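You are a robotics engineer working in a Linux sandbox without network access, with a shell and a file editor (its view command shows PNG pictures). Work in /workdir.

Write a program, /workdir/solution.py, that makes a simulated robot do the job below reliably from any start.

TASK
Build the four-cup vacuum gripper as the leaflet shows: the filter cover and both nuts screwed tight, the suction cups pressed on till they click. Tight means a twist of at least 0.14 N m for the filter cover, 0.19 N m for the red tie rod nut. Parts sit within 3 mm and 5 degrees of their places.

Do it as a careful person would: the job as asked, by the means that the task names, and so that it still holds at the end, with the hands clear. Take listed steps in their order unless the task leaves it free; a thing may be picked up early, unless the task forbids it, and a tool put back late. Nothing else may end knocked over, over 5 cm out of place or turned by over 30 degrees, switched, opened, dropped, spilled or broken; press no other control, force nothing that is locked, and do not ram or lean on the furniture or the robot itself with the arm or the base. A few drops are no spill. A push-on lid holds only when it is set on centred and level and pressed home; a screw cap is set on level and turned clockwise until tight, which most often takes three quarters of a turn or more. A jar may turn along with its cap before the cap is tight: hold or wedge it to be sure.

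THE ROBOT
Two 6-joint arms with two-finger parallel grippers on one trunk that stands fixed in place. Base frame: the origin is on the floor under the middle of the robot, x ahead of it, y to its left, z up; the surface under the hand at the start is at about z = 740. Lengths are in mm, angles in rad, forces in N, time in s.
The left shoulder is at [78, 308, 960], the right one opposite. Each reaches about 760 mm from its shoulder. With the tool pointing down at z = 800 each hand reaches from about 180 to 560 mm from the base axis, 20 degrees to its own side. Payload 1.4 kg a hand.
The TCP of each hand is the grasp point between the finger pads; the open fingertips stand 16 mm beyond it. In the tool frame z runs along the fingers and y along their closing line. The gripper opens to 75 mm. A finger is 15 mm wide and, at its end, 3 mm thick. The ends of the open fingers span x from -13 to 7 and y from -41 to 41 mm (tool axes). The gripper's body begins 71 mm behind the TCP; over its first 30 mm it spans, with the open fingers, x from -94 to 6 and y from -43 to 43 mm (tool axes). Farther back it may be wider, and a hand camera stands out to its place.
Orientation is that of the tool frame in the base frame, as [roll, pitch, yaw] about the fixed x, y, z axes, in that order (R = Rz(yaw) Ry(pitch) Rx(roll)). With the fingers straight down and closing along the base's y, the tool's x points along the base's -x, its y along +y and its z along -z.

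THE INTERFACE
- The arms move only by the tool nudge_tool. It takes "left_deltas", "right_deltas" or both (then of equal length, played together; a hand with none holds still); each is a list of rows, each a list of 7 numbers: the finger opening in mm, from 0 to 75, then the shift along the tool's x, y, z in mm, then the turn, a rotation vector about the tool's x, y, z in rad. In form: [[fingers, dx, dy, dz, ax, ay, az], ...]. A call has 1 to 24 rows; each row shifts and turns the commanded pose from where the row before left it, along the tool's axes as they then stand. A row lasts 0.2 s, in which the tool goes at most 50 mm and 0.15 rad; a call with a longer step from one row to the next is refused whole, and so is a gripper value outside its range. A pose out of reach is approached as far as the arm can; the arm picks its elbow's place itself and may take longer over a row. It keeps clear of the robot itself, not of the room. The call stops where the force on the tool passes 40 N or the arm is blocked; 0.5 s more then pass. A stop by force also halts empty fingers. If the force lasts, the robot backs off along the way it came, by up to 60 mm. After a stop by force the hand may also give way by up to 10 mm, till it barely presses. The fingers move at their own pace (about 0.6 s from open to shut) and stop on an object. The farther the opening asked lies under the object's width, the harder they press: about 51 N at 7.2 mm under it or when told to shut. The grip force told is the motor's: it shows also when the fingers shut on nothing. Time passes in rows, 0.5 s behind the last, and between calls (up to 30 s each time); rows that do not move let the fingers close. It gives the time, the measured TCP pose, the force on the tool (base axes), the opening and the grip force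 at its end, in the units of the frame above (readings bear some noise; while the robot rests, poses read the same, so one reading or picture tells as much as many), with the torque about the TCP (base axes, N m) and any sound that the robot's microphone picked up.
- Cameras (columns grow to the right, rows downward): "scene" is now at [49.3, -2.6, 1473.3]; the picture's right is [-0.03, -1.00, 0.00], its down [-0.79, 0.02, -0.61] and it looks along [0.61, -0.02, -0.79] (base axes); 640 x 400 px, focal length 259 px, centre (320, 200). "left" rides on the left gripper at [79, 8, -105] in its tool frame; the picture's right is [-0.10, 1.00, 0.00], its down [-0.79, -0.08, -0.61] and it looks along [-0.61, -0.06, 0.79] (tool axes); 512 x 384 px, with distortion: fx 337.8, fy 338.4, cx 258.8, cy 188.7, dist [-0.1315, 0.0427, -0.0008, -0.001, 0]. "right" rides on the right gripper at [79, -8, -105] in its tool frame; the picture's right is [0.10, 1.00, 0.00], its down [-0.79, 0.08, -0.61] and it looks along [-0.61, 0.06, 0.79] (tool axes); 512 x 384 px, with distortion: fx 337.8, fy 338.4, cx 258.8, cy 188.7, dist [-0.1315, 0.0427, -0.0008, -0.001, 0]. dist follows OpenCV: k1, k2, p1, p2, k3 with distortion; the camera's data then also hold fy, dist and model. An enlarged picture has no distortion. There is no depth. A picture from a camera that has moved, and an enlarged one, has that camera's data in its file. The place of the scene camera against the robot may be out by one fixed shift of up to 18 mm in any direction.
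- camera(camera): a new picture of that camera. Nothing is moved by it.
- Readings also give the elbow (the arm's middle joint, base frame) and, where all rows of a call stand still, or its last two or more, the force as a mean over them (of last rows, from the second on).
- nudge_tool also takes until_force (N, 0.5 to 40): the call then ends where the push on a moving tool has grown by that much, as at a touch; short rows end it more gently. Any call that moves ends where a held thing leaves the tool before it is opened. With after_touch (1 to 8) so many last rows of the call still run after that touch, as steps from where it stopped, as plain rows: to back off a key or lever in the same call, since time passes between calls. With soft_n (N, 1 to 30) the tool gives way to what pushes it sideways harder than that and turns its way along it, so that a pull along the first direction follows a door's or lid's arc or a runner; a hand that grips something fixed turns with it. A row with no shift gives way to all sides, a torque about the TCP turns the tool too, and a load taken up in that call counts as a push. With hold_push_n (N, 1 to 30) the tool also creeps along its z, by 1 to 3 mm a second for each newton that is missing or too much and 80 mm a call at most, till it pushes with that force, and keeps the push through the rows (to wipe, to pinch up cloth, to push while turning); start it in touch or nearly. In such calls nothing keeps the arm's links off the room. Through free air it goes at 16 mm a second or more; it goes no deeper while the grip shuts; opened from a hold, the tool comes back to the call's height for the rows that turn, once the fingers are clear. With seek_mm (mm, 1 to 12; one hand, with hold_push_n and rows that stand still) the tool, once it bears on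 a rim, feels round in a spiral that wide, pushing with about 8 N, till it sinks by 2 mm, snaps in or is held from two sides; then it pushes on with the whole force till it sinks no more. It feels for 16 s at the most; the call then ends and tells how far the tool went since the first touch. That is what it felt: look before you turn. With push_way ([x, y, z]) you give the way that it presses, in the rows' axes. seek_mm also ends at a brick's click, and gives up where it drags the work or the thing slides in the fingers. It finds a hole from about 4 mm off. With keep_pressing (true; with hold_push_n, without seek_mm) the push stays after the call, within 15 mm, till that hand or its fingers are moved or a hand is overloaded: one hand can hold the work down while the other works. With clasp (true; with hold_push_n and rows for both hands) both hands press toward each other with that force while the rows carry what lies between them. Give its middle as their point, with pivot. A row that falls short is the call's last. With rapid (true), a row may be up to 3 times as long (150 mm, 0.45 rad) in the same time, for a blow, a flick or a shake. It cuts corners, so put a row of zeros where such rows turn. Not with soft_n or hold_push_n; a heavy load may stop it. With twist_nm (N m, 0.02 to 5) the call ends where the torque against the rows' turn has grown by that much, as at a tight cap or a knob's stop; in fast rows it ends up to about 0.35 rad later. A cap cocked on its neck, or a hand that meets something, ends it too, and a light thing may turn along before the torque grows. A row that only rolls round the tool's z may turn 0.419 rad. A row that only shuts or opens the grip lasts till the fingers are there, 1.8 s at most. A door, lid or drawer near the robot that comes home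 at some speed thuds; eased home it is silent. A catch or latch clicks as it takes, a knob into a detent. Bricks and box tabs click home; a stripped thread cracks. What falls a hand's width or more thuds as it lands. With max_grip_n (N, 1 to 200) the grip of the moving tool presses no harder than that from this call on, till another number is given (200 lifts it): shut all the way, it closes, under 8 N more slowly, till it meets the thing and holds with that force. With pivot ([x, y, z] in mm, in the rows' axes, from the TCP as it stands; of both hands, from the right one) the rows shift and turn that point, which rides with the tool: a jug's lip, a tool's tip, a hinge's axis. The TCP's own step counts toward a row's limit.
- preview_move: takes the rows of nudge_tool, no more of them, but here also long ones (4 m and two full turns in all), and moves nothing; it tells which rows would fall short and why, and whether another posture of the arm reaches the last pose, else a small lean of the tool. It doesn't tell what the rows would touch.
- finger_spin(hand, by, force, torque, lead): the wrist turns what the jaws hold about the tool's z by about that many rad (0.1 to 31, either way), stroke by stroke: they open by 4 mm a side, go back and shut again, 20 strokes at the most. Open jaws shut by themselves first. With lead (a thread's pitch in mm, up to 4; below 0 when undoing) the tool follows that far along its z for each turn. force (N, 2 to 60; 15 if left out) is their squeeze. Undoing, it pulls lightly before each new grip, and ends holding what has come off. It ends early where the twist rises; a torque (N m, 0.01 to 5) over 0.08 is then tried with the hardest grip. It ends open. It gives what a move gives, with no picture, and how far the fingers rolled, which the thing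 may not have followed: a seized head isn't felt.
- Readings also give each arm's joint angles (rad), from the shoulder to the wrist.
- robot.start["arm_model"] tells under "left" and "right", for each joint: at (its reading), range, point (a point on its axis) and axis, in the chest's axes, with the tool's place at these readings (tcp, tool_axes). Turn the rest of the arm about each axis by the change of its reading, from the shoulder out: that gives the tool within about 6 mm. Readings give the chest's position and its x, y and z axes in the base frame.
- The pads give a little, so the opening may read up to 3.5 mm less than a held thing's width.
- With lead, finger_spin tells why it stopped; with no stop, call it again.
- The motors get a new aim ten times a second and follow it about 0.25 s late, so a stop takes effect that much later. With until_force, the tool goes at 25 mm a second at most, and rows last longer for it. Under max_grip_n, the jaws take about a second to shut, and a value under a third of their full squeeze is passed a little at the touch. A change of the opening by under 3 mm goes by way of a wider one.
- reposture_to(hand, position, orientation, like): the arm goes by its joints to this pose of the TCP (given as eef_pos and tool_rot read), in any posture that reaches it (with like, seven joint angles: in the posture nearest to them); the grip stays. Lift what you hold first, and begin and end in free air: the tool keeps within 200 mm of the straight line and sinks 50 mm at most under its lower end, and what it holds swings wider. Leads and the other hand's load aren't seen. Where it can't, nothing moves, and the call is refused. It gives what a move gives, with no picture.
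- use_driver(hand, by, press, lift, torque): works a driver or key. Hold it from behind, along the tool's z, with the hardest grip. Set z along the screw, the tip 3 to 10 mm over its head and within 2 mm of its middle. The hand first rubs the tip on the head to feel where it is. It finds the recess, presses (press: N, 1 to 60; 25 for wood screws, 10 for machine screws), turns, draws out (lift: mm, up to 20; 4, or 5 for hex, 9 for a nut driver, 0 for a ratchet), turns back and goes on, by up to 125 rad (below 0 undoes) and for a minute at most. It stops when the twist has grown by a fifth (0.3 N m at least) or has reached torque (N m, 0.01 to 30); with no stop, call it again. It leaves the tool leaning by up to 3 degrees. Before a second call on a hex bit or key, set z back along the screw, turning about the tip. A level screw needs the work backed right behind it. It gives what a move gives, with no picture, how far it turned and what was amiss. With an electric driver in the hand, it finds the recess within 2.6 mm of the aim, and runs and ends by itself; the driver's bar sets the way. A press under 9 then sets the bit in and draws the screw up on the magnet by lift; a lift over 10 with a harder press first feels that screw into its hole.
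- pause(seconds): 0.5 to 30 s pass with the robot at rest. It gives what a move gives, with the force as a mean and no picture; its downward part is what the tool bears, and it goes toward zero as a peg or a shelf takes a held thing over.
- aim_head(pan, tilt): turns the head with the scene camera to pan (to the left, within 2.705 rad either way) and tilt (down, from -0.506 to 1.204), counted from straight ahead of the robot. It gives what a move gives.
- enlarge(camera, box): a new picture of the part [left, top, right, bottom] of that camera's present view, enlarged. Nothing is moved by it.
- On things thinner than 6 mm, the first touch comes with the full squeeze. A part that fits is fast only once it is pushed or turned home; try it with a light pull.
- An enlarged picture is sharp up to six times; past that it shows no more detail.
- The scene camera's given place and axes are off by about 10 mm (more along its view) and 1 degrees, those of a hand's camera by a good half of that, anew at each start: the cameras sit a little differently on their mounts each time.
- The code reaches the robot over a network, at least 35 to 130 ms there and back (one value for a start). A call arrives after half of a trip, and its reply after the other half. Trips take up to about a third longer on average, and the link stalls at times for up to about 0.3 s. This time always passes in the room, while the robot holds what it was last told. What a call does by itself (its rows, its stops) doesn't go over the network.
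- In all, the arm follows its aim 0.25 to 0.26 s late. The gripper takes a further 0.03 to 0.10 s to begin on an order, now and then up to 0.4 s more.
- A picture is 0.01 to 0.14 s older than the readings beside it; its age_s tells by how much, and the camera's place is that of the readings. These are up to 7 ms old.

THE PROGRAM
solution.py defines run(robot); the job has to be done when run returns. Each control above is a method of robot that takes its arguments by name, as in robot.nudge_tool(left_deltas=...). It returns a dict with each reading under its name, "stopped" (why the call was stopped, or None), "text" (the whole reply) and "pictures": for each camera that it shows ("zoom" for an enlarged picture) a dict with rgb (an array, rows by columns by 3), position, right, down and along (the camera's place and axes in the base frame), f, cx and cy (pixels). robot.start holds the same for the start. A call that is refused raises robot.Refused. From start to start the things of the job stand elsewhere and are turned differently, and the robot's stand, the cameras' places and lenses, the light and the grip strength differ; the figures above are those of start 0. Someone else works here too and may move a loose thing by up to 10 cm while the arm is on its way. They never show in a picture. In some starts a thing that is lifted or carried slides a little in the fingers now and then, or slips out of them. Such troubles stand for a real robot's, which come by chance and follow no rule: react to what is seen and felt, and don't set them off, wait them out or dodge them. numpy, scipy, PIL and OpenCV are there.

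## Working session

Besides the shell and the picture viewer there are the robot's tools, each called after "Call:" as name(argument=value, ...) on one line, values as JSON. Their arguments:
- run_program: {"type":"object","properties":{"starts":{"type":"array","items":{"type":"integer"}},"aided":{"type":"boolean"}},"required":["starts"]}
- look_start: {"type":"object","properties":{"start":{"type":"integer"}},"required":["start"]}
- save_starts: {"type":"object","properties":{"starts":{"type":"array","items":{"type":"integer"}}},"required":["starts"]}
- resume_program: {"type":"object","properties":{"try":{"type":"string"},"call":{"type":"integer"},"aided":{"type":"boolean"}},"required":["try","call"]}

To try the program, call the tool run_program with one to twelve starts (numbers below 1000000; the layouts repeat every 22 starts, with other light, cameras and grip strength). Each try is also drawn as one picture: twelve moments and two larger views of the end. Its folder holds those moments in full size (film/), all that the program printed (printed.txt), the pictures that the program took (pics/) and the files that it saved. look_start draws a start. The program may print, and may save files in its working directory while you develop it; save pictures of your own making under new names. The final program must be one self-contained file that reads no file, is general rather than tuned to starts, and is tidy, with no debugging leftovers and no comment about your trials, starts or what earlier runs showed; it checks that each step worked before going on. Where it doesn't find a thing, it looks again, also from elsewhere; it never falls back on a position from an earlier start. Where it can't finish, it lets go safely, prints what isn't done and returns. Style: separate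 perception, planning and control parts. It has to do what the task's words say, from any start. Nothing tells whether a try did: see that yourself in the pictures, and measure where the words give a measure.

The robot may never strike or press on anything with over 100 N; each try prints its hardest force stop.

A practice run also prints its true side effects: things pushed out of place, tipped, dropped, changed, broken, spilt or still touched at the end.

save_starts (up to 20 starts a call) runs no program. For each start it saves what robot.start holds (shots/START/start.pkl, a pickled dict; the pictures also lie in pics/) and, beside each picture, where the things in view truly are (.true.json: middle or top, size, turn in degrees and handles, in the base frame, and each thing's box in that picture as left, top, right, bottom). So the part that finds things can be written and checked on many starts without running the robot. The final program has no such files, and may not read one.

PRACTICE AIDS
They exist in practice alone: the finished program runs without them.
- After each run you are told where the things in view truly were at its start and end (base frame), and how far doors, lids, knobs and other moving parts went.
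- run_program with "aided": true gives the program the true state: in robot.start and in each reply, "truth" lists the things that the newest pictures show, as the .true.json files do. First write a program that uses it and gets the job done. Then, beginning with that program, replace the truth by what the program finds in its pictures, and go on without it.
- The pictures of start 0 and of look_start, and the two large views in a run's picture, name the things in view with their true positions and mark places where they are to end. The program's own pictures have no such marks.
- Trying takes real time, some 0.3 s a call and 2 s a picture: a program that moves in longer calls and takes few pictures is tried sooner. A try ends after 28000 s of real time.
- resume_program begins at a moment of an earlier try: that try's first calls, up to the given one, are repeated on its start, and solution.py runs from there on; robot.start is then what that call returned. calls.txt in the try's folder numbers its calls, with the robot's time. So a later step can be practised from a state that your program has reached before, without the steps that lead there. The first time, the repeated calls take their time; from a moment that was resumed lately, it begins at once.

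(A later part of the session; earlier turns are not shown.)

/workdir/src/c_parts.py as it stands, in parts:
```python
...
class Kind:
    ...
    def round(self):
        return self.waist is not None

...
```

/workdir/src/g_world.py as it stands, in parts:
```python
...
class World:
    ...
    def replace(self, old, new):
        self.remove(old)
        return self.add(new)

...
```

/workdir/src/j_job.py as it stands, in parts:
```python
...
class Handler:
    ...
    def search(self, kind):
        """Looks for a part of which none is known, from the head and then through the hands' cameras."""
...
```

Call:
run_program(starts=[0,2,3,5,6,7,10,11,12,17,18,19], aided=true)

```text
start 0: the program ran to its end; ended at 2171 s after 1130 calls; force stops 0; side effects: none; picture: runs/022_start0/film.png
truly, at the start (base frame, mm): gripper flange middle [449.0, -29.0, 796.0], turned -165.0 degrees; filter element middle [622.0, 58.0, 753.0], turned -39.0 degrees; spacer tube middle [571.0, 125.0, 762.0], turned 28.0 degrees; spacer tube middle [487.0, 123.0, 762.0], turned -123.0 degrees; carrier bar middle [525.0, 474.0, 763.0], turned -43.0 degrees; keeper bar middle [475.0, 332.0, 752.0], turned 176.0 degrees; cup plunger middle [433.0, -136.0, 770.0], turned -142.0 degrees; coil spring middle [389.0, 81.0, 750.0], turned -13.0 degrees; cup plunger middle [278.0, -405.0, 770.0], turned -85.0 degrees; coil spring middle [304.0, -65.0, 750.0], turned 106.0 degrees; cup plunger middle [297.0, -280.0, 770.0], turned 113.0 degrees; coil spring middle [338.0, -439.0, 758.0], turned 68.0 degrees; cup plunger middle [477.0, -484.0, 770.0], turned 157.0 degrees; filter cover middle [292.0, 153.0, 752.0], turned -176.0 degrees; red tie rod nut middle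 [290.0, -200.0, 755.0], turned -68.0 degrees; red tie rod nut middle [355.0, -272.0, 763.0], turned 15.0 degrees
truly, at the end (base frame, mm): gripper flange middle [311.0, 25.0, 796.0], turned -98.0 degrees; filter element middle [311.0, 24.0, 773.0], turned 117.0 degrees; spacer tube middle [324.0, 104.0, 774.0], turned -140.0 degrees; spacer tube middle [300.0, -55.0, 774.0], turned -5.0 degrees; carrier bar middle [311.0, 24.0, 814.0], turned -98.0 degrees; keeper bar middle [312.0, 24.0, 836.0], turned 81.0 degrees; coil spring middle [317.0, 64.0, 816.0], turned -150.0 degrees; cup plunger middle [591.0, 133.0, 749.0], turned 68.0 degrees; filter cover middle [311.0, 25.0, 780.0], turned 130.0 degrees; red tie rod nut middle [323.0, 104.0, 855.0], turned 172.0 degrees; red tie rod nut middle [300.0, -55.0, 855.0], turned 103.0 degrees; suction cup middle [317.0, 64.0, 858.0], turned 166.0 degrees; suction cup middle [305.0, -15.0, 858.0], turned -147.0 degrees; suction cup middle [333.0, 141.0, 852.0], turned 44.0 degrees; suction cup middle [294.0, -94.0, 852.0], turned 119.0 degrees; parts board middle [447.0, -355.0, 754.0], turned -90.0 degrees
The vacuum gripper is built.

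start 2: the program ran to its end; ended at 607 s after 393 calls; force stops 0; side effects: none; picture: runs/022_start2/film.png
truly, at the start (base frame, mm): gripper flange middle [486.0, 67.0, 796.0], turned -92.0 degrees; filter element middle [296.0, 188.0, 753.0], turned -68.0 degrees; spacer tube middle [514.0, 315.0, 770.0], turned 30.0 degrees; spacer tube middle [638.0, 262.0, 762.0], turned -132.0 degrees; carrier bar middle [480.0, 465.0, 766.0], turned 18.0 degrees; keeper bar middle [581.0, 76.0, 744.0], turned 92.0 degrees; coil spring middle [575.0, -276.0, 758.0], turned 162.0 degrees; cup plunger middle [503.0, -341.0, 778.0], turned -1.0 degrees; coil spring middle [440.0, -300.0, 758.0], turned -83.0 degrees; cup plunger middle [571.0, -164.0, 778.0], turned -179.0 degrees; coil spring middle [317.0, -391.0, 749.0], turned 178.0 degrees; cup plunger middle [357.0, -163.0, 758.0], turned 6.0 degrees; coil spring middle [627.0, -58.0, 750.0], turned -88.0 degrees; cup plunger middle [440.0, -384.0, 770.0], turned -42.0 degrees; filter cover middle [319.0, 75.0, 752.0], turned -43.0 degrees; red tie rod nut middle [405.0, -67.0, 755.0], turned 96.0 degrees
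truly, at the end (base frame, mm): gripper flange middle [344.0, 59.0, 796.0], turned 48.0 degrees; filter element middle [344.0, 59.0, 773.0], turned -94.0 degrees; spacer tube middle [291.0, -1.0, 774.0], turned 144.0 degrees; spacer tube middle [638.0, 262.0, 762.0], turned -132.0 degrees; carrier bar middle [480.0, 465.0, 766.0], turned 18.0 degrees; keeper bar middle [581.0, 76.0, 744.0], turned 92.0 degrees; coil spring middle [575.0, -276.0, 758.0], turned 162.0 degrees; cup plunger middle [503.0, -341.0, 778.0], turned -1.0 degrees; coil spring middle [440.0, -300.0, 758.0], turned -83.0 degrees; cup plunger middle [571.0, -164.0, 778.0], turned -179.0 degrees; coil spring middle [317.0, -391.0, 749.0], turned 178.0 degrees; cup plunger middle [357.0, -163.0, 758.0], turned 6.0 degrees; coil spring middle [627.0, -58.0, 750.0], turned -88.0 degrees; cup plunger middle [440.0, -384.0, 770.0], turned -42.0 degrees; filter cover middle [344.0, 59.0, 780.0], turned -54.0 degrees; red tie rod nut middle [405.0, -67.0, 755.0], turned 96.0 degrees
Setback: the spacer is not where it was.
Setback: the spacer is not where it was.
Setback: the spacer is not where it was.
Setback: the spacer is not where it was.
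Setback: the spacer is not where it was.
This step has failed too often.
Not done: spacer, carrier bar, spring, spring, spring, spring, plunger, plunger, plunger, plunger, keeper bar, nut, nut, suction cup, suction cup, suction cup, suction cup.

start 3: the program ran to its end; ended at 1326 s after 878 calls; force stops 0; side effects: none; picture: runs/022_start3/film.png
truly, at the start (base frame, mm): gripper flange middle [547.0, 50.0, 796.0], turned -90.0 degrees; filter element middle [447.0, 548.0, 753.0], turned 22.0 degrees; spacer tube middle [696.0, 62.0, 762.0], turned -7.0 degrees; spacer tube middle [540.0, 561.0, 762.0], turned 101.0 degrees; carrier bar middle [499.0, 439.0, 766.0], turned -1.0 degrees; keeper bar middle [404.0, 267.0, 752.0], turned 66.0 degrees; coil spring middle [457.0, -88.0, 750.0], turned 137.0 degrees; cup plunger middle [629.0, 69.0, 770.0], turned -28.0 degrees; coil spring middle [298.0, -92.0, 750.0], turned 137.0 degrees; cup plunger middle [646.0, -50.0, 770.0], turned -52.0 degrees; coil spring middle [432.0, -178.0, 758.0], turned -169.0 degrees; cup plunger middle [413.0, -249.0, 778.0], turned 145.0 degrees; coil spring middle [364.0, -325.0, 758.0], turned -141.0 degrees; cup plunger middle [527.0, -384.0, 770.0], turned -2.0 degrees; filter cover middle [515.0, 189.0, 752.0], turned 41.0 degrees; red tie rod nut middle [373.0, -38.0, 755.0], turned 166.0 degrees
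truly, at the end (base frame, mm): gripper flange middle [368.0, -10.0, 796.0], turned -120.0 degrees; filter element middle [368.0, -11.0, 773.0], turned -90.0 degrees; spacer tube middle [696.0, 62.0, 762.0], turned -7.0 degrees; spacer tube middle [439.0, 544.0, 750.0], turned -150.0 degrees; carrier bar middle [499.0, 439.0, 766.0], turned -1.0 degrees; keeper bar middle [404.0, 267.0, 752.0], turned 66.0 degrees; coil spring middle [457.0, -88.0, 750.0], turned 137.0 degrees; cup plunger middle [629.0, 69.0, 770.0], turned -28.0 degrees; coil spring middle [343.0, 609.0, 750.0], turned 138.0 degrees; cup plunger middle [646.0, -50.0, 770.0], turned -52.0 degrees; coil spring middle [432.0, -178.0, 758.0], turned -169.0 degrees; cup plunger middle [413.0, -249.0, 778.0], turned 145.0 degrees; coil spring middle [364.0, -325.0, 758.0], turned -141.0 degrees; cup plunger middle [527.0, -384.0, 770.0], turned -2.0 degrees; filter cover middle [368.0, -10.0, 780.0], turned -10.0 degrees; red tie rod nut middle [425.0, 180.0, 755.0], turned 135.0 degrees
Setback: the spacer has slipped out of the fingers.
Setback: the arm was stopped on its way: stopped in row 13 (left hand): the held thing left the tool; the commanded pose is now the measured one.
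Setback: the spacer could not be brought into the right grip.
Setback: the spacer could not be brought into the right grip.
Setback: the spacer could not be brought into the right grip.
This step has failed too often.
Not done: spacer, spacer, carrier bar, spring, spring, spring, spring, plunger, plunger, plunger, plunger, keeper bar, nut, nut, suction cup, suction cup, suction cup, suction cup.

start 5: the program ran to its end; ended at 2385 s after 1328 calls; force stops 0; side effects: none; picture: runs/022_start5/film.png
truly, at the start (base frame, mm): gripper flange middle [432.0, -20.0, 796.0], turned -89.0 degrees; filter element middle [293.0, 40.0, 753.0], turned -61.0 degrees; spacer tube middle [568.0, 65.0, 762.0], turned -19.0 degrees; spacer tube middle [267.0, -33.0, 762.0], turned 58.0 degrees; carrier bar middle [442.0, 370.0, 766.0], turned -5.0 degrees; keeper bar middle [351.0, 262.0, 752.0], turned -176.0 degrees; coil spring middle [499.0, -557.0, 750.0], turned 86.0 degrees; cup plunger middle [440.0, -349.0, 778.0], turned -173.0 degrees; coil spring middle [656.0, -362.0, 750.0], turned -56.0 degrees; cup plunger middle [361.0, -456.0, 778.0], turned 18.0 degrees; coil spring middle [530.0, -410.0, 758.0], turned -141.0 degrees; cup plunger middle [591.0, -122.0, 770.0], turned 58.0 degrees; coil spring middle [224.0, -428.0, 750.0], turned 102.0 degrees; cup plunger middle [632.0, -495.0, 770.0], turned 18.0 degrees; filter cover middle [326.0, 96.0, 752.0], turned 53.0 degrees; red tie rod nut middle [275.0, -291.0, 763.0], turned 76.0 degrees
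truly, at the end (base frame, mm): gripper flange middle [397.0, 38.0, 796.0], turned -100.0 degrees; filter element middle [397.0, 38.0, 773.0], turned -56.0 degrees; spacer tube middle [383.0, -41.0, 774.0], turned -24.0 degrees; spacer tube middle [412.0, 117.0, 774.0], turned -111.0 degrees; carrier bar middle [397.0, 38.0, 814.0], turned -101.0 degrees; keeper bar middle [397.0, 39.0, 836.0], turned 79.0 degrees; cup plunger middle [390.0, -1.0, 823.0], turned -41.0 degrees; coil spring middle [405.0, 78.0, 816.0], turned -113.0 degrees; cup plunger middle [420.0, 156.0, 823.0], turned 142.0 degrees; cup plunger middle [375.0, -79.0, 823.0], turned 110.0 degrees; filter cover middle [397.0, 38.0, 780.0], turned -152.0 degrees; red tie rod nut middle [383.0, -40.0, 855.0], turned 148.0 degrees; red tie rod nut middle [412.0, 117.0, 855.0], turned -108.0 degrees; suction cup middle [390.0, -1.0, 858.0], turned 36.0 degrees; suction cup middle [245.0, -92.0, 752.0], turned 123.0 degrees; suction cup middle [554.0, -545.0, 752.0], turned 157.0 degrees
Setback: the carrier bar is not where it was.
Setback: the spring does not go into its place.
Setback: the plunger is not where it was.
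Setback: the fingers missed the plunger.
Setback: the fingers missed the plunger.
Setback: the fingers missed the plunger.
Setback: the fingers missed the suction cup.
Setback: the fingers missed the suction cup.
Setback: the fingers missed the suction cup.
Setback: the fingers missed the suction cup.
Setback: the fingers missed the suction cup.
This step has failed too often.
Not done: suction cup, suction cup.

start 6: the program ran to its end; ended at 2392 s after 1267 calls; force stops 1, the hardest at 40 N; side effects: none; picture: runs/022_start6/film.png
truly, at the start (base frame, mm): gripper flange middle [454.0, 159.0, 796.0], turned -88.0 degrees; filter element middle [515.0, 493.0, 761.0], turned -154.0 degrees; spacer tube middle [447.0, 535.0, 770.0], turned -16.0 degrees; spacer tube middle [499.0, 570.0, 770.0], turned -92.0 degrees; carrier bar middle [457.0, 674.0, 758.0], turned -160.0 degrees; keeper bar middle [335.0, 419.0, 752.0], turned 85.0 degrees; coil spring middle [302.0, 229.0, 750.0], turned 27.0 degrees; cup plunger middle [303.0, 12.0, 770.0], turned -106.0 degrees; coil spring middle [529.0, -171.0, 758.0], turned 64.0 degrees; cup plunger middle [352.0, 161.0, 770.0], turned -44.0 degrees; cup plunger middle [384.0, -133.0, 778.0], turned -37.0 degrees; coil spring middle [650.0, -279.0, 750.0], turned -99.0 degrees; cup plunger middle [482.0, -360.0, 770.0], turned -35.0 degrees; filter cover middle [574.0, 219.0, 752.0], turned 31.0 degrees; red tie rod nut middle [428.0, -75.0, 763.0], turned 33.0 degrees; red tie rod nut middle [473.0, -7.0, 755.0], turned 94.0 degrees
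truly, at the end (base frame, mm): gripper flange middle [407.0, 149.0, 796.0], turned 61.0 degrees; filter element middle [407.0, 149.0, 773.0], turned 77.0 degrees; spacer tube middle [368.0, 79.0, 774.0], turned 105.0 degrees; spacer tube middle [446.0, 219.0, 774.0], turned -136.0 degrees; carrier bar middle [407.0, 149.0, 814.0], turned -119.0 degrees; keeper bar middle [407.0, 149.0, 836.0], turned 61.0 degrees; coil spring middle [387.0, 114.0, 816.0], turned 61.0 degrees; cup plunger middle [388.0, 114.0, 823.0], turned -134.0 degrees; coil spring middle [427.0, 184.0, 816.0], turned -82.0 degrees; cup plunger middle [465.0, 254.0, 823.0], turned 139.0 degrees; coil spring middle [466.0, 254.0, 816.0], turned 147.0 degrees; cup plunger middle [427.0, 184.0, 823.0], turned 156.0 degrees; coil spring middle [349.0, 44.0, 816.0], turned -70.0 degrees; filter cover middle [407.0, 149.0, 780.0], turned 158.0 degrees; red tie rod nut middle [446.0, 219.0, 855.0], turned 78.0 degrees; red tie rod nut middle [368.0, 79.0, 855.0], turned -132.0 degrees
Setback: the plunger is not where it was.
Setback: the fingers missed the flange.
Setback: the fingers missed the flange.
Setback: the fingers missed the flange.
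Setback: the nut is not where it was.
The vacuum gripper is built.

start 7: the program ran to its end; ended at 2162 s after 1214 calls; force stops 0; side effects: none; picture: runs/022_start7/film.png
truly, at the start (base frame, mm): gripper flange middle [446.0, 91.0, 796.0], turned 13.0 degrees; spacer tube middle [431.0, 485.0, 762.0], turned -79.0 degrees; spacer tube middle [598.0, 266.0, 770.0], turned -98.0 degrees; carrier bar middle [545.0, 406.0, 766.0], turned -178.0 degrees; keeper bar middle [485.0, 358.0, 752.0], turned 1.0 degrees; coil spring middle [338.0, -58.0, 750.0], turned 94.0 degrees; cup plunger middle [396.0, -126.0, 770.0], turned 75.0 degrees; coil spring middle [576.0, -419.0, 750.0], turned 40.0 degrees; cup plunger middle [421.0, -322.0, 778.0], turned -52.0 degrees; coil spring middle [365.0, -306.0, 758.0], turned -166.0 degrees; cup plunger middle [479.0, -95.0, 770.0], turned 10.0 degrees; coil spring middle [340.0, -97.0, 750.0], turned -173.0 degrees; cup plunger middle [595.0, -42.0, 770.0], turned 90.0 degrees; filter cover middle [550.0, -20.0, 752.0], turned 174.0 degrees; red tie rod nut middle [442.0, -45.0, 755.0], turned -142.0 degrees; red tie rod nut middle [642.0, -19.0, 755.0], turned 4.0 degrees
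truly, at the end (base frame, mm): gripper flange middle [359.0, 124.0, 796.0], turned 64.0 degrees; carrier bar middle [359.0, 124.0, 814.0], turned -116.0 degrees; keeper bar middle [358.0, 124.0, 836.0], turned 64.0 degrees; coil spring middle [376.0, 160.0, 816.0], turned -26.0 degrees; cup plunger middle [377.0, 160.0, 823.0], turned -61.0 degrees; cup plunger middle [341.0, 88.0, 823.0], turned 69.0 degrees; coil spring middle [341.0, 89.0, 816.0], turned 5.0 degrees; filter cover middle [359.0, 124.0, 780.0], turned -57.0 degrees; red tie rod nut middle [324.0, 52.0, 855.0], turned 4.0 degrees; red tie rod nut middle [394.0, 196.0, 855.0], turned 31.0 degrees; suction cup middle [306.0, 17.0, 858.0], turned 76.0 degrees; suction cup middle [377.0, 160.0, 858.0], turned -56.0 degrees; suction cup middle [411.0, 232.0, 858.0], turned -77.0 degrees; suction cup middle [341.0, 88.0, 858.0], turned -21.0 degrees
Setback: the fingers missed the plunger.
Setback: the fingers missed the plunger.
Setback: the fingers missed the plunger.
Setback: the fingers missed the plunger.
The vacuum gripper is built.

start 10: the program ran to its end; ended at 1909 s after 1063 calls; force stops 0; side effects: none; picture: runs/022_start10/film.png
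truly, at the start (base frame, mm): gripper flange middle [498.0, 125.0, 796.0], turned -137.0 degrees; filter element middle [450.0, 290.0, 753.0], turned 180.0 degrees; spacer tube middle [583.0, 328.0, 762.0], turned -89.0 degrees; spacer tube middle [531.0, 419.0, 770.0], turned -84.0 degrees; carrier bar middle [394.0, 580.0, 766.0], turned 30.0 degrees; keeper bar middle [400.0, 460.0, 752.0], turned 0.0 degrees; coil spring middle [355.0, -247.0, 758.0], turned 140.0 degrees; cup plunger middle [404.0, -28.0, 770.0], turned -36.0 degrees; coil spring middle [468.0, -315.0, 750.0], turned -163.0 degrees; cup plunger middle [293.0, 21.0, 770.0], turned 136.0 degrees; coil spring middle [355.0, -108.0, 758.0], turned -114.0 degrees; cup plunger middle [235.0, -180.0, 770.0], turned 9.0 degrees; coil spring middle [406.0, -328.0, 750.0], turned -138.0 degrees; cup plunger middle [493.0, -31.0, 770.0], turned -60.0 degrees; filter cover middle [277.0, 173.0, 752.0], turned 50.0 degrees; red tie rod nut middle [303.0, -153.0, 763.0], turned -134.0 degrees
truly, at the end (base frame, mm): gripper flange middle [371.0, 157.0, 796.0], turned 89.0 degrees; filter element middle [371.0, 158.0, 773.0], turned 168.0 degrees; spacer tube middle [369.0, 77.0, 774.0], turned -138.0 degrees; spacer tube middle [373.0, 237.0, 774.0], turned -116.0 degrees; carrier bar middle [371.0, 157.0, 814.0], turned -92.0 degrees; keeper bar middle [371.0, 158.0, 836.0], turned -92.0 degrees; cup plunger middle [370.0, 117.0, 823.0], turned -23.0 degrees; cup plunger middle [372.0, 197.0, 823.0], turned -13.0 degrees; coil spring middle [372.0, 197.0, 816.0], turned -146.0 degrees; coil spring middle [368.0, 37.0, 816.0], turned 157.0 degrees; cup plunger middle [367.0, 37.0, 823.0], turned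 -61.0 degrees; filter cover middle [371.0, 157.0, 780.0], turned -156.0 degrees; red tie rod nut middle [369.0, 77.0, 855.0], turned 179.0 degrees; red tie rod nut middle [373.0, 237.0, 855.0], turned 171.0 degrees; suction cup middle [367.0, 37.0, 858.0], turned 92.0 degrees; suction cup middle [374.0, 277.0, 858.0], turned -140.0 degrees
Setback: the fingers missed the plunger.
The vacuum gripper is built.

start 11: the program ran to its end; ended at 2133 s after 1136 calls; force stops 0; side effects: none; picture: runs/022_start11/film.png
truly, at the start (base frame, mm): gripper flange middle [569.0, 106.0, 796.0], turned 56.0 degrees; filter element middle [437.0, 59.0, 753.0], turned -145.0 degrees; spacer tube middle [485.0, -34.0, 762.0], turned -28.0 degrees; spacer tube middle [626.0, 279.0, 762.0], turned -26.0 degrees; carrier bar middle [405.0, 495.0, 764.0], turned 156.0 degrees; keeper bar middle [423.0, 362.0, 752.0], turned 1.0 degrees; coil spring middle [564.0, -158.0, 758.0], turned -98.0 degrees; cup plunger middle [476.0, -426.0, 770.0], turned -49.0 degrees; coil spring middle [325.0, -410.0, 750.0], turned -65.0 degrees; cup plunger middle [384.0, -63.0, 770.0], turned 39.0 degrees; coil spring middle [682.0, -409.0, 750.0], turned -105.0 degrees; cup plunger middle [519.0, -413.0, 770.0], turned 7.0 degrees; coil spring middle [549.0, -248.0, 758.0], turned 89.0 degrees; cup plunger middle [643.0, -343.0, 770.0], turned -157.0 degrees; filter cover middle [421.0, 138.0, 752.0], turned -88.0 degrees; red tie rod nut middle [510.0, -95.0, 755.0], turned 116.0 degrees
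truly, at the end (base frame, mm): gripper flange middle [312.0, 118.0, 796.0], turned -106.0 degrees; filter element middle [311.0, 118.0, 773.0], turned -152.0 degrees; spacer tube middle [289.0, 42.0, 774.0], turned -90.0 degrees; carrier bar middle [312.0, 118.0, 814.0], turned 73.0 degrees; keeper bar middle [311.0, 118.0, 836.0], turned -107.0 degrees; coil spring middle [347.0, 233.0, 816.0], turned -71.0 degrees; cup plunger middle [323.0, 157.0, 823.0], turned 35.0 degrees; coil spring middle [300.0, 81.0, 816.0], turned 40.0 degrees; cup plunger middle [277.0, 3.0, 823.0], turned -125.0 degrees; filter cover middle [312.0, 118.0, 780.0], turned -65.0 degrees; red tie rod nut middle [289.0, 41.0, 855.0], turned 85.0 degrees; red tie rod nut middle [334.0, 195.0, 855.0], turned -42.0 degrees; suction cup middle [300.0, 80.0, 858.0], turned -5.0 degrees; suction cup middle [323.0, 157.0, 858.0], turned -130.0 degrees; suction cup middle [346.0, 233.0, 858.0], turned -97.0 degrees; suction cup middle [277.0, 3.0, 858.0], turned -123.0 degrees
Setback: the fingers missed the plunger.
The vacuum gripper is built.

start 12: the program ran to its end; ended at 2189 s after 1244 calls; force stops 0; side effects: none; picture: runs/022_start12/film.png
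truly, at the start (base frame, mm): gripper flange middle [546.0, 159.0, 796.0], turned -49.0 degrees; filter element middle [661.0, 365.0, 753.0], turned -68.0 degrees; spacer tube middle [464.0, 369.0, 770.0], turned 109.0 degrees; spacer tube middle [531.0, 365.0, 770.0], turned 105.0 degrees; carrier bar middle [478.0, 632.0, 758.0], turned -146.0 degrees; keeper bar middle [500.0, 410.0, 752.0], turned 0.0 degrees; coil spring middle [435.0, -57.0, 750.0], turned 84.0 degrees; cup plunger middle [548.0, -399.0, 770.0], turned 129.0 degrees; coil spring middle [550.0, -293.0, 758.0], turned -76.0 degrees; cup plunger middle [427.0, -193.0, 778.0], turned 101.0 degrees; coil spring middle [442.0, -6.0, 750.0], turned -11.0 degrees; cup plunger middle [651.0, -15.0, 770.0], turned 3.0 degrees; coil spring middle [593.0, 21.0, 750.0], turned 116.0 degrees; cup plunger middle [405.0, -286.0, 778.0], turned 76.0 degrees; filter cover middle [592.0, 320.0, 760.0], turned -162.0 degrees; red tie rod nut middle [362.0, -181.0, 763.0], turned 85.0 degrees
truly, at the end (base frame, mm): gripper flange middle [360.0, 140.0, 796.0], turned -119.0 degrees; filter element middle [360.0, 140.0, 773.0], turned -91.0 degrees; spacer tube middle [398.0, 210.0, 774.0], turned -15.0 degrees; spacer tube middle [322.0, 70.0, 774.0], turned -108.0 degrees; carrier bar middle [360.0, 140.0, 814.0], turned 61.0 degrees; keeper bar middle [360.0, 140.0, 836.0], turned -119.0 degrees; coil spring middle [341.0, 105.0, 816.0], turned -98.0 degrees; cup plunger middle [341.0, 105.0, 823.0], turned -138.0 degrees; coil spring middle [418.0, 246.0, 816.0], turned 87.0 degrees; cup plunger middle [379.0, 176.0, 823.0], turned 158.0 degrees; coil spring middle [379.0, 176.0, 816.0], turned -1.0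 degrees; cup plunger middle [303.0, 35.0, 823.0], turned -84.0 degrees; coil spring middle [303.0, 35.0, 816.0], turned 22.0 degrees; cup plunger middle [417.0, 245.0, 823.0], turned 106.0 degrees; filter cover middle [360.0, 140.0, 780.0], turned -50.0 degrees; red tie rod nut middle [398.0, 210.0, 855.0], turned -9.0 degrees
Setback: the plunger has slipped out of the fingers.
Setback: the fingers missed the plunger.
Setback: the plunger is not where it was.
Setback: the fingers missed the plunger.
Setback: the fingers missed the plunger.
Setback: the fingers missed the plunger.
Setback: the arm was stopped on its way: stopped in row 2 (left hand): the held thing left the tool; the commanded pose is now the measured one.
The vacuum gripper is built.

start 17: the program ran to its end; ended at 91 s after 59 calls; force stops 0; side effects: none; picture: runs/022_start17/film.png
truly, at the start (base frame, mm): gripper flange middle [455.0, -57.0, 796.0], turned -150.0 degrees; filter element middle [343.0, 472.0, 753.0], turned 94.0 degrees; spacer tube middle [338.0, 89.0, 762.0], turned -96.0 degrees; spacer tube middle [252.0, 198.0, 770.0], turned -81.0 degrees; carrier bar middle [388.0, 343.0, 766.0], turned -8.0 degrees; keeper bar middle [406.0, 256.0, 752.0], turned -2.0 degrees; coil spring middle [657.0, -271.0, 750.0], turned 165.0 degrees; cup plunger middle [305.0, 7.0, 770.0], turned -99.0 degrees; coil spring middle [260.0, -2.0, 750.0], turned 120.0 degrees; cup plunger middle [296.0, -468.0, 770.0], turned -117.0 degrees; coil spring middle [290.0, -120.0, 750.0], turned -93.0 degrees; cup plunger middle [300.0, -220.0, 778.0], turned -1.0 degrees; coil spring middle [306.0, -347.0, 758.0], turned -8.0 degrees; cup plunger middle [293.0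, -399.0, 778.0], turned -159.0 degrees; filter cover middle [429.0, 71.0, 752.0], turned 86.0 degrees; red tie rod nut middle [302.0, -161.0, 755.0], turned -87.0 degrees
truly, at the end (base frame, mm): gripper flange middle [455.0, -57.0, 796.0], turned -150.0 degrees; filter element middle [343.0, 472.0, 753.0], turned 94.0 degrees; spacer tube middle [338.0, 89.0, 762.0], turned -96.0 degrees; spacer tube middle [252.0, 198.0, 770.0], turned -81.0 degrees; carrier bar middle [388.0, 343.0, 766.0], turned -8.0 degrees; keeper bar middle [406.0, 256.0, 752.0], turned -2.0 degrees; coil spring middle [657.0, -271.0, 750.0], turned 165.0 degrees; cup plunger middle [305.0, 7.0, 770.0], turned -99.0 degrees; coil spring middle [260.0, -2.0, 750.0], turned 120.0 degrees; cup plunger middle [296.0, -468.0, 770.0], turned -117.0 degrees; coil spring middle [290.0, -120.0, 750.0], turned -93.0 degrees; cup plunger middle [300.0, -220.0, 778.0], turned -1.0 degrees; coil spring middle [306.0, -347.0, 758.0], turned -8.0 degrees; filter cover middle [429.0, 71.0, 752.0], turned 86.0 degrees; red tie rod nut middle [302.0, -161.0, 755.0], turned -87.0 degrees; red tie rod nut middle [614.0, -215.0, 755.0], turned 20.0 degrees
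Setback: no clear way for the arm was found.
Setback: no clear way for the arm was found.
Setback: no clear way for the arm was found.
Setback: no clear way for the arm was found.
Setback: no clear way for the arm was found.
This step has failed too often.
The hands could not be parked: no clear way for the arm was found.
Not done: filter element, filter cover, spacer, spacer, carrier bar, spring, spring, spring, spring, plunger, plunger, plunger, plunger, keeper bar, nut, nut, suction cup, suction cup, suction cup, suction cup.

start 18: the program ran to its end; ended at 404 s after 238 calls; force stops 0; side effects: none; picture: runs/022_start18/film.png
truly, at the start (base frame, mm): gripper flange middle [497.0, -18.0, 796.0], turned -134.0 degrees; filter element middle [267.0, 298.0, 761.0], turned 158.0 degrees; spacer tube middle [213.0, 234.0, 762.0], turned -45.0 degrees; spacer tube middle [250.0, 34.0, 762.0], turned 70.0 degrees; carrier bar middle [381.0, 507.0, 763.0], turned 126.0 degrees; keeper bar middle [497.0, 293.0, 752.0], turned -1.0 degrees; coil spring middle [573.0, -158.0, 750.0], turned 53.0 degrees; cup plunger middle [356.0, -82.0, 770.0], turned -63.0 degrees; coil spring middle [243.0, -9.0, 750.0], turned -154.0 degrees; cup plunger middle [300.0, -432.0, 770.0], turned -158.0 degrees; coil spring middle [274.0, -130.0, 750.0], turned 45.0 degrees; cup plunger middle [355.0, -401.0, 778.0], turned -140.0 degrees; coil spring middle [366.0, -470.0, 750.0], turned -78.0 degrees; cup plunger middle [269.0, -194.0, 778.0], turned -115.0 degrees; filter cover middle [346.0, 105.0, 752.0], turned 12.0 degrees; red tie rod nut middle [356.0, -347.0, 763.0], turned 82.0 degrees
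truly, at the end (base frame, mm): gripper flange middle [352.0, 96.0, 796.0], turned -90.0 degrees; filter element middle [352.0, 96.0, 773.0], turned 158.0 degrees; spacer tube middle [213.0, 234.0, 762.0], turned -45.0 degrees; spacer tube middle [250.0, 34.0, 762.0], turned 70.0 degrees; carrier bar middle [381.0, 507.0, 763.0], turned 126.0 degrees; keeper bar middle [497.0, 293.0, 752.0], turned -1.0 degrees; cup plunger middle [356.0, -82.0, 770.0], turned -63.0 degrees; coil spring middle [243.0, -9.0, 750.0], turned -154.0 degrees; cup plunger middle [300.0, -432.0, 770.0], turned -158.0 degrees; coil spring middle [277.0, -142.0, 750.0], turned 50.0 degrees; cup plunger middle [355.0, -401.0, 778.0], turned -140.0 degrees; coil spring middle [366.0, -470.0, 750.0], turned -78.0 degrees; cup plunger middle [269.0, -194.0, 778.0], turned -115.0 degrees; filter cover middle [306.0, -127.0, 756.0], turned 67.0 degrees; red tie rod nut middle [356.0, -347.0, 763.0], turned 82.0 degrees; red tie rod nut middle [427.0, -136.0, 753.0], turned -3.0 degrees
Setback: the filter cover is not where it was.
Setback: the fingers missed the filter cover.
Setback: the fingers missed the filter cover.
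Setback: the fingers missed the filter cover.
Setback: the fingers missed the filter cover.
Setback: the fingers missed the filter cover.
This step has failed too often.
Not done: filter cover, spacer, spacer, carrier bar, spring, spring, spring, spring, plunger, plunger, plunger, plunger, keeper bar, nut, nut, suction cup, suction cup, suction cup, suction cup.

start 19: the program ran to its end; ended at 2182 s after 1233 calls; force stops 0; side effects: none; picture: runs/022_start19/film.png
truly, at the start (base frame, mm): gripper flange middle [481.0, 108.0, 796.0], turned -82.0 degrees; filter element middle [631.0, 131.0, 753.0], turned -107.0 degrees; spacer tube middle [515.0, 286.0, 762.0], turned 163.0 degrees; spacer tube middle [447.0, 416.0, 770.0], turned 117.0 degrees; carrier bar middle [454.0, 583.0, 766.0], turned -164.0 degrees; keeper bar middle [491.0, 477.0, 752.0], turned 179.0 degrees; coil spring middle [627.0, 264.0, 750.0], turned 126.0 degrees; cup plunger middle [357.0, -77.0, 778.0], turned -3.0 degrees; cup plunger middle [308.0, -265.0, 778.0], turned -23.0 degrees; coil spring middle [333.0, 99.0, 750.0], turned 23.0 degrees; cup plunger middle [429.0, -326.0, 770.0], turned -108.0 degrees; coil spring middle [363.0, -15.0, 749.0], turned 0.0 degrees; cup plunger middle [473.0, -50.0, 778.0], turned -111.0 degrees; filter cover middle [322.0, 266.0, 752.0], turned -55.0 degrees; red tie rod nut middle [635.0, -113.0, 755.0], turned -36.0 degrees; red tie rod nut middle [378.0, 99.0, 755.0], turned 36.0 degrees
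truly, at the end (base frame, mm): gripper flange middle [321.0, 68.0, 796.0], turned 54.0 degrees; spacer tube middle [274.0, 3.0, 774.0], turned -122.0 degrees; carrier bar middle [321.0, 68.0, 814.0], turned 54.0 degrees; keeper bar middle [322.0, 69.0, 836.0], turned 54.0 degrees; filter cover middle [321.0, 68.0, 780.0], turned -45.0 degrees; red tie rod nut middle [368.0, 133.0, 855.0], turned -28.0 degrees; red tie rod nut middle [274.0, 3.0, 855.0], turned 17.0 degrees; suction cup middle [391.0, 166.0, 858.0], turned -135.0 degrees; suction cup middle [345.0, 100.0, 858.0], turned -139.0 degrees; suction cup middle [251.0, -29.0, 858.0], turned 142.0 degrees; suction cup middle [298.0, 35.0, 858.0], turned -137.0 degrees
Setback: the flange has slipped out of the fingers.
Setback: the arm was stopped on its way: stopped in row 9 (left hand): the held thing left the tool; the commanded pose is now the measured one.
Setback: the filter element is not where it was.
Setback: the plunger has slipped out of the fingers.
The vacuum gripper is built.
```

```bash
cd /workdir; sed -n '/CHECKPOINT before keeper/,$p' runs/022_start10/log.txt | grep -v -E "\] (assembly|at grip)" | sed -E 's/TRUE.*//; s/ +/ /g' | cut -c1-230 | awk 'NR<=26 || /TIGHTEN|CHECK|press|tap|seek|cup/' | head -90
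```

```text
[603 977s] CHECKPOINT before keeper bar 0.0
[603 977s] PLAN keeper bar [409.46 446.9 752.18] l dir0 lean0 sl0 op45 > l dir-90 lean0 sl0 op45 0.1 final
[606 985s] sight keeper bar 0.91 0.92 [ 1.38 -0.9 -0.17] [-0. -0.1 -0. ] 
[612 993s] load 0.89 [-0.29 0.01 0.41] [-0.3 -0.2 -0.2] at [-1.64 0.01 11.09] 27.3 
[615 998s] load 0.94 [ 0.01 -0.02 -0.04] [ 0.2 -0. 0. ] at [-1.63 -0.01 11.05] 27.3 
[619 1005s] before 0 0 [-0.22 -0.07 2.05] [-0.3 -0. -0.1]
[620 1007s] tap [-0.51 -0.26 19.38] [-0.3 -0.2 -0.3] [-0.1, 0.2, 2.7]
[621 1011s] seek [-1.1 -0.06 14.22] [-0.2 -0.8 -0. ] [-0.4, 0.7, -1.4] 
[623 1014s] SHORT keeper bar 0.0 [-0.1 -0.11 -1.18] [-0.1 -0.1 0. ] [0.3, -0.6, 6.3]
[627 1018s] VERIFY keeper bar -0.9 0.89 
[627 1018s] CHECKPOINT before nut -80.0
[627 1018s] PLAN nut [260.33 -14.64 757.05] l dir-120 lean0 sl0 op42 > l dir60 lean0 sl0 op42 0.4 final
[629 1022s] sight nut 0.68 0.86 [1.14 0.55 0.69] [-0. 0.2 0. ] 
[635 1030s] load 0.65 [0.15 0.04 1.39] [-0.1 -0.1 -0. ] at [-2.28 0.04 9.13] 24.8 
[641 1041s] load 0.64 [-0.06 0.02 0.1 ] [0.1 0.1 0. ] at [-2.34 0.06 9.23] 24.8 
[644 1046s] before 0 0 [-0.8 -0.22 2.08] [ 0. 0.3 -0.1]
[645 1049s] tap [-0.35 -0.08 8.26] [-0.1 0.2 -0.1] [1.0, 1.0, 3.9]
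[648 1057s] turned 135 [0.08 2.72 6.72] [ -0.5 -0.5 -134.4] [1.3, 0.0, 9.0] 0.03 
[650 1060s] pull [-0.07 1.14 0.36] [-0.1 0.3 0.3] [-1.0, -0.1, -0.1]
[655 1066s] VERIFY nut 7.8 0.7 
[655 1066s] CHECKPOINT screw nut left
[661 1076s] VERIFY nut 8.0 0.77 
[664 1088s] stroke 135 [ 0.9 0.03 -0.69] [ -0.7 -0.5 -134.7] 0.03 
[668 1094s] VERIFY nut 7.6 0.79 
[670 1103s] stroke 135 [ 0.06 1.12 -0.88] [ -0.2 -0.5 -134.5] 0.02 
[674 1110s] VERIFY nut 7.0 0.79 
[774 1352s] TIGHTEN 9.0 [0.12 0.12 0.15 0.17 0.15 0.26 0.26 0.25 0.28 0.35] [ 0.53 -0.17 -1.32] [-0.5 -0.1 3.8] 
[779 1356s] CHECKPOINT before nut 80.0
[796 1382s] tap [ 0.52 -1.35 8.5 ] [-0.3 -0.8 0.1] [-0.9, 0.9, 0.7]
[806 1399s] CHECKPOINT screw nut left
[929 1693s] TIGHTEN 9.0 [0.07 0.14 0.16 0.22 0.24 0.36 0.39] [-0.36 -1.07 -1.31] [-0.2 0.1 3.7] 
[934 1698s] CHECKPOINT before suction cup -40.0
[934 1698s] PLAN suction cup [260.32 78.19 752.49] l dir-120 lean6 sl6 op49 > l dir-60 lean6 sl6 op49 0.1 final
[936 1703s] sight suction cup 0.81 0.93 [ 0.68 -2.49 -0.38] [ 0.4 -0.1 0. ] 
[951 1726s] tap [ 1.1 -1.03 3.97] [-0.3 -0.2 0.2] [0.6, -0.5, 1.2] 
[952 1728s] seek [-0.54 -0.01 0.94] [-0.3 -0. 0.2] [0.7, 0.3, -0.3] 
[955 1731s] press 6 [-0.44 -0.51 0.62] [-0.3 0.1 0.2] [0.9, 0.1, 6.4] 30.1 
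[956 1733s] press 10 [-0.53 -0.61 0.31] [-0.4 0.1 0.2] [-1.6, 0.7, 10.0] 30.1 
[957 1734s] press 14 [-0.93 -0.71 -0.07] [-0.4 0.1 0.1] [-0.1, 0.5, 14.6] 30.1 
[958 1735s] press 18 [-1.13 -1.12 -0.3 ] [-0.4 0.2 0.2] [0.8, 0.1, 18.0] 30.1 
[959 1737s] press 22 [-1.13 -1.62 -0.4 ] [-0.5 0.2 -0.1] [-1.4, -0.5, 21.6] 30.1 
[960 1738s] press 26 [-1.52 -1.63 -0.94] [-0.4 0.4 0. ] [-0.3, 0.4, 24.9] 30.1 
[961 1740s] press 30 [-3.44 -0.81 -4.85] [-0.2 0.9 -0. ] [-0.1, 0.0, 27.1] 30.1 
[965 1745s] VERIFY suction cup 1.0 0.84 
[965 1745s] CHECKPOINT before suction cup 40.0
[965 1745s] PLAN suction cup [ 470.78 -143.49 760.51] r dir0 lean18 sl18 op49 > r dir60 lean18 sl18 op49 0.7 final
[968 1753s] sight suction cup 0.71 0.84 [ 0.01 -0.24 -0.26] [-0. 0.1 -0. ] 
[983 1777s] tap [0.43 1.78 7.97] [ 0.7 -0.5 0.1] [2.4, 2.6, 2.6] 
[984 1782s] seek [0.92 2.55 0.2 ] [ 2.1 -0.6 0.4] [-2.1, -3.4, -0.7] 
[987 1785s] press 6 [ 0.08 2.36 -0.69] [ 0. 0.3 -0. ] [-0.2, -1.5, 5.5] 30.1 
[988 1787s] press 10 [ 0.18 1.76 -1.59] [ 0. 0.3 -0. ] [-0.3, -0.1, 9.0] 30.1 
[989 1788s] press 14 [ 0.29 1.16 -2.38] [-0. 0.4 -0. ] [-0.8, -0.4, 14.0] 30.1 
[990 1789s] press 18 [-0.31 1.06 -3.26] [-0.1 0.6 -0. ] [-0.1, -1.8, 17.7] 30.1 
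[991 1791s] press 22 [-2.09 0.69 -4.14] [-0.5 1. 0.1] [-0.9, -1.2, 21.2] 30.1 
[992 1792s] press 26 [-2.47 -0.8 -6.52] [-0.9 1.3 0.1] [-0.8, -0.3, 24.5] 30.1 
[993 1794s] press 30 [ -3.75 -2.39 -11.69] [-1.4 1.8 0. ] [-0.3, 0.3, 27.4] 30.1 
[997 1799s] VERIFY suction cup 0.1 0.82 
[997 1799s] CHECKPOINT before suction cup -120.0
[997 1799s] PLAN suction cup [ 416.42 -156.6 760.52] l dir-60 lean24 sl24 op49 > l dir60 lean24 sl24 op49 0.8 final
[1000 1810s] sight suction cup 0.81 0.87 [-0.66 0.95 -0.5 ] [0.5 0.2 0. ] 
[1016 1835s] tap [ 0.76 -0.98 1.57] [ 0.1 -0. -0.3] [-0.2, 0.8, 2.0] 
[1017 1837s] seek [ 0.35 -0.6 0.49] [ 0.4 -0.1 -0.3] [0.1, 0.4, 0.8] 
[1020 1840s] press 6 [-0.01 -0.86 0.07] [ 0.1 -0.1 0. ] [-0.3, -0.1, 6.3] 30.1 
[1021 1841s] press 10 [-0.3 -1.16 -0.35] [0. 0. 0.] [-1.0, -0.1, 9.7] 30.1 
[1022 1843s] press 14 [-0.39 -0.93 -0.56] [-0.1 0.1 0.1] [-0.5, 0.3, 13.4] 30.1 
[1023 1844s] press 18 [-0.18 -1.56 -0.83] [-0.1 0.3 -0.1] [-0.2, 0.1, 17.1] 30.1 
[1024 1846s] press 22 [-0.38 -1.13 -1.08] [-0.1 0.2 -0.1] [-0.8, 0.0, 22.1] 30.1 
[1025 1847s] press 26 [-2.69 -1.35 -4.46] [-0.1 0.8 -0. ] [0.2, 0.4, 23.3] 30.1 
[1026 1848s] press 30 [-3.86 -0.94 -5.61] [-0.1 1. -0.1] [-1.4, -0.4, 26.7] 30.1 
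[1030 1854s] VERIFY suction cup 0.3 0.8 
[1030 1854s] CHECKPOINT before suction cup 120.0
[1030 1854s] PLAN suction cup [ 613.49 -223.5 752.49] r dir15 lean18 sl18 op49 > r dir60 lean18 sl18 op49 0.6 final
[1033 1861s] sight suction cup 0.71 0.9 [0.42 0.27 0.53] [-0.1 -0.1 0. ] 
[1048 1885s] tap [ 0.81 -0.38 1.64] [ 0.1 -0.1 -0.1] [1.2, 1.9, 1.3] 
[1049 1887s] seek [ 0.4 -0.3 0.63] [ 0.2 -0.3 -0.1] [0.0, 1.1, -0.2] 
[1052 1890s] press 6 [ 0.33 -0.68 -0.54] [-0. 0.3 -0.1] [-0.7, -0.8, 5.4] 30.1 
[1053 1892s] press 10 [-0.07 -0.29 -1.04] [-0.1 0.2 0. ] [-0.2, -0.8, 10.4] 30.1 
[1054 1893s] press 14 [-0.57 -0.89 -1.73] [-0.1 0.3 -0. ] [-1.3, 0.0, 12.8] 30.1 
[1055 1894s] press 18 [-1.17 -0.89 -2.33] [-0.2 0.4 -0. ] [-0.3, 0.0, 18.1] 30.1 
[1056 1896s] press 22 [-1.25 -1.67 -3.21] [-0.4 0.7 0.1] [-1.2, -0.8, 21.4] 30.1 
[1057 1897s] press 26 [-3.23 -3.35 -5.28] [-0.8 1.1 0.1] [-0.5, -1.0, 24.4] 30.1 
[1058 1898s] press 30 [-4.41 -4.44 -9.87] [-1.2 1.5 0.1] [-0.4, -0.8, 26.8] 30.1 
[1062 1904s] VERIFY suction cup 0.4 0.82 
[1062 1904s] CHECKPOINT end
```

View /workdir/runs/022_start10/film.png

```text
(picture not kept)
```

```bash
cd /workdir && awk -F'[][ ]' '($2>=950 && $2<=963)' runs/022_start10/moves.txt | cut -c1-420; cat runs/022_start*/moves.txt | grep -o -i -E "[^'|]*(click|sound|thud|crack|hear)[^'|]*" | sort | uniq -c | sort -rn | head; sed -n '953,953p' runs/022_start10/calls.txt | cut -c1-300
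```

```text
[950 1724.1] nudge l 4  p [373.0, 202.9, 881.3] F [-0.2, 0.0, 0.0] T [-0.03, -0.02, -0.03] w 30.7 15.9 
[951 1725.8] nudge l 6  p [374.3, 201.8, 876.0] F [0.6, -0.5, 1.2] T [0.03, 0.02, 0.0] w 30.7 15.9 
[952 1727.5] nudge l 2 {'hold_push_n': 5.0, 'seek_mm': 2.5, 'push_way': [0.12014471561444025, -0.02400414530670765, 0.9924661446709505]} p [372.6, 202.8, 873.0] F [-0.07, -0.23, 4.03] T [0.0, 0.0, 0.02] w 30.7 16.2 ['the left tool went since the first touch: [-0.5, 0.1, -0.5]', 'heard: snap', 'stopped in row 2 (left hand): it sank and bears again, or is held from two sides; the commanded pose is now the measured one'
[953 1728.8] nudge l 4  p [372.6, 202.8, 872.9] F [0.4, -0.5, -0.2] T [0.02, -0.01, 0.01] w 30.7 15.4 
[954 1730.1] nudge l 1 {'max_grip_n': 60.0} p [372.6, 202.8, 872.7] F [-0.63, -0.23, -0.04] T [0.01, 0.01, 0.04] w 30.1 49.9 
[955 1731.4] nudge l 4  p [372.7, 202.3, 872.7] F [0.9, 0.1, 6.4] T [0.0, 0.02, 0.01] w 30.1 50.4 
[956 1732.7] nudge l 4  p [372.6, 202.2, 872.4] F [-0.55, -0.16, 10.26] T [-0.01, -0.01, 0.0] w 30.1 49.9 
[957 1734.1] nudge l 4  p [372.2, 202.1, 872.0] F [0.43, -0.24, 14.96] T [-0.03, 0.0, 0.02] w 30.1 49.7 
[958 1735.4] nudge l 4  p [372.0, 201.7, 871.8] F [-0.71, 0.02, 18.45] T [-0.04, -0.04, -0.02] w 30.1 50.3 
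[959 1736.8] nudge l 4  p [372.0, 201.2, 871.7] F [-0.64, 0.39, 21.79] T [-0.02, 0.01, 0.01] w 30.1 50.1 
[960 1738.1] nudge l 4  p [371.6, 201.2, 871.2] F [-0.75, 0.28, 25.29] T [-0.05, -0.01, -0.01] w 30.1 49.8 
[961 1739.5] nudge l 4  p [369.6, 202.0, 867.4] F [-0.92, 0.15, 27.15] T [-0.04, 0.01, -0.02] w 30.1 50.5 
[962 1742.2] nudge l 11  p [372.8, 201.5, 872.5] F [1.3, 0.1, 4.2] T [0.04, 0.01, -0.03] w 30.1 50.6 
[963 1743.1] nudge l 1  p [372.3, 201.9, 871.5] F [0.0, 0.26, 1.54] T [0.01, -0.05, 0.01] w 49.0 0.1 
     28 heard: snap
      1 heard: thud
953 1728.8 s nudge_tool
```

```bash
cd /workdir && for k in 0 5 6 7 11 12 19; do echo "== $k"; sed -n '/CHECKPOINT before suction/,$p' runs/022_start$k/log.txt | python3 -c "
import sys,re
out=''
for l in sys.stdin:
    if 'CHECKPOINT' in l:
        if out: print(out)
        out=l.split()[0]+' '+l.split()[-1]+':'
    m=re.search(r'\] +(tap|seek|press \d+) \[ *(\S+) +(\S+) +(\S+) *\]',l)
    if m: out+=' '+m[1].replace('press ','')[:3]+'='+str(round(float(m[4]),1))
    m=re.search(r'VERIFY suction cup (\S+) (\S+)',l)
    if m: out+=' V '+m[1]+'/'+m[2]
print(out)
"; done
```

```text
== 0
[984 -40.0: tap=1.9 see=1.1 6=-0.0 10=-0.5 14=-0.8 18=-1.2 22=-1.7 26=-2.3 30=-6.2 V 0.3/0.84
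[1017 40.0: tap=1.9 see=0.6 6=-0.6 10=-1.1 14=-1.6 18=-2.0 22=-2.7 26=-4.8 30=-9.3 V 0.9/0.78
[1048 -120.0: tap=0.8 see=-6.9 6=-6.6 10=-6.9 14=-7.2 18=-7.4 22=-8.6 26=-12.1 30=-12.7 V 1.4/0.26
[1079 120.0: tap=0.8 see=-6.3 6=-6.0 10=-6.5 14=-7.0 18=-7.4 22=-7.8 26=-8.6 30=-12.1 V 2.4/0.26
[1129 end:
== 5
[1132 -40.0: tap=5.9 see=0.1 6=-1.4 10=-2.0 14=-2.6 18=-3.0 22=-3.5 26=-5.6 30=-8.6 V 0.3/0.82
[1165 40.0: tap=5.5 see=0.1 6=-1.2 10=-2.3 14=-3.1 18=-3.8 22=-4.7 26=-6.7 30=-9.3 V 0.1/0.83
[1197 -120.0:
== 6
[1121 -40.0: tap=0.5 see=-0.9 6=-1.0 10=-1.9 14=-2.3 18=-3.0 22=-3.9 26=-5.8 30=-8.8 V 0.6/0.88
[1152 40.0: tap=4.0 see=1.3 6=-0.5 10=-1.2 14=-2.1 18=-2.9 22=-3.7 26=-5.6 30=-9.1 V 1.1/0.9
[1184 -120.0: tap=1.6 see=-0.1 6=-2.0 10=-2.9 14=-4.1 18=-4.6 22=-5.7 26=-8.0 30=-9.3 V 0.0/0.83
[1216 120.0: tap=6.0 see=-0.1 6=-1.7 10=-2.5 14=-3.0 18=-4.0 22=-4.8 26=-6.2 30=-7.3 V -0.2/0.85
[1266 end:
== 7
[1051 -40.0: tap=6.1 see=0.6 6=-0.9 10=-1.6 14=-2.1 18=-3.1 22=-3.7 26=-6.0 30=-7.2 V 0.1/0.8
[1083 40.0: tap=7.2 see=0.5 6=-0.7 10=-2.0 14=-3.2 18=-4.7 22=-7.5 26=0.4 30=-0.3 V 0.7/0.74
[1114 -120.0: tap=0.8 see=0.5 6=-0.9 10=-1.3 14=-1.6 18=-2.0 22=-2.6 26=-3.4 30=-5.3 V 0.4/0.83
[1163 120.0: tap=0.8 see=0.1 6=-1.3 10=-1.9 14=-2.2 18=-2.8 22=-3.3 26=-5.1 30=-7.7 V 0.7/0.87
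[1213 end:
== 11
[971 -40.0: tap=1.4 see=0.7 6=0.1 10=-0.4 14=-0.8 18=-1.3 22=-1.7 26=-2.5 30=-4.9 V 1.2/0.86
[1003 40.0: tap=1.4 see=0.6 6=-0.6 10=-0.9 14=-1.3 18=-1.8 22=-2.1 26=-3.6 30=-6.2 V 0.5/0.85
[1034 -120.0: tap=1.1 see=0.2 6=-0.8 10=-1.3 14=-1.5 18=-1.9 22=-2.3 26=-2.7 30=-4.2 V 0.7/0.87
[1084 120.0: tap=0.8 see=-0.6 6=-0.2 10=-0.7 14=-1.2 18=-1.5 22=-1.8 26=-2.3 30=-4.9 V 0.7/0.88
[1135 end:
== 12
[1099 -40.0: tap=1.9 see=0.5 6=-0.6 10=-1.2 14=-1.7 18=-2.3 22=-2.8 26=-4.7 30=-6.6 V 0.6/0.84
[1130 40.0: tap=0.8 see=-0.1 6=-1.5 10=-2.0 14=-2.3 18=-3.3 22=-3.6 26=-5.0 30=-7.6 V 0.4/0.86
[1161 -120.0: tap=5.8 see=0.1 6=-1.2 10=-1.8 14=-2.3 18=-3.1 22=-3.5 26=-5.6 30=-8.9 V 0.2/0.83
[1211 120.0: tap=7.9 see=1.6 6=0.8 10=0.3 14=-0.3 18=-1.0 22=-2.2 26=-6.9 30=-7.9 V 1.4/0.8
[1243 end:
== 19
[1103 -40.0: tap=2.5 see=0.5 6=-0.8 10=-1.5 14=-2.4 18=-3.5 22=-4.1 26=-5.6 30=-7.0 V 0.6/0.86
[1135 40.0: tap=1.1 see=0.3 6=-0.2 10=-0.4 14=-0.6 18=-0.7 22=-0.9 26=-1.5 30=-5.9 V 0.2/0.8
[1168 -120.0: tap=5.9 see=-0.2 6=-1.1 10=-1.9 14=-2.2 18=-3.1 22=-3.6 26=-4.6 30=-5.7 V 0.4/0.88
[1200 120.0: tap=1.9 see=0.3 6=-2.1 10=-3.8 14=-5.8 18=-7.5 22=-0.4 26=-1.4 30=-2.0 V -0.1/0.76
[1231 end:
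```

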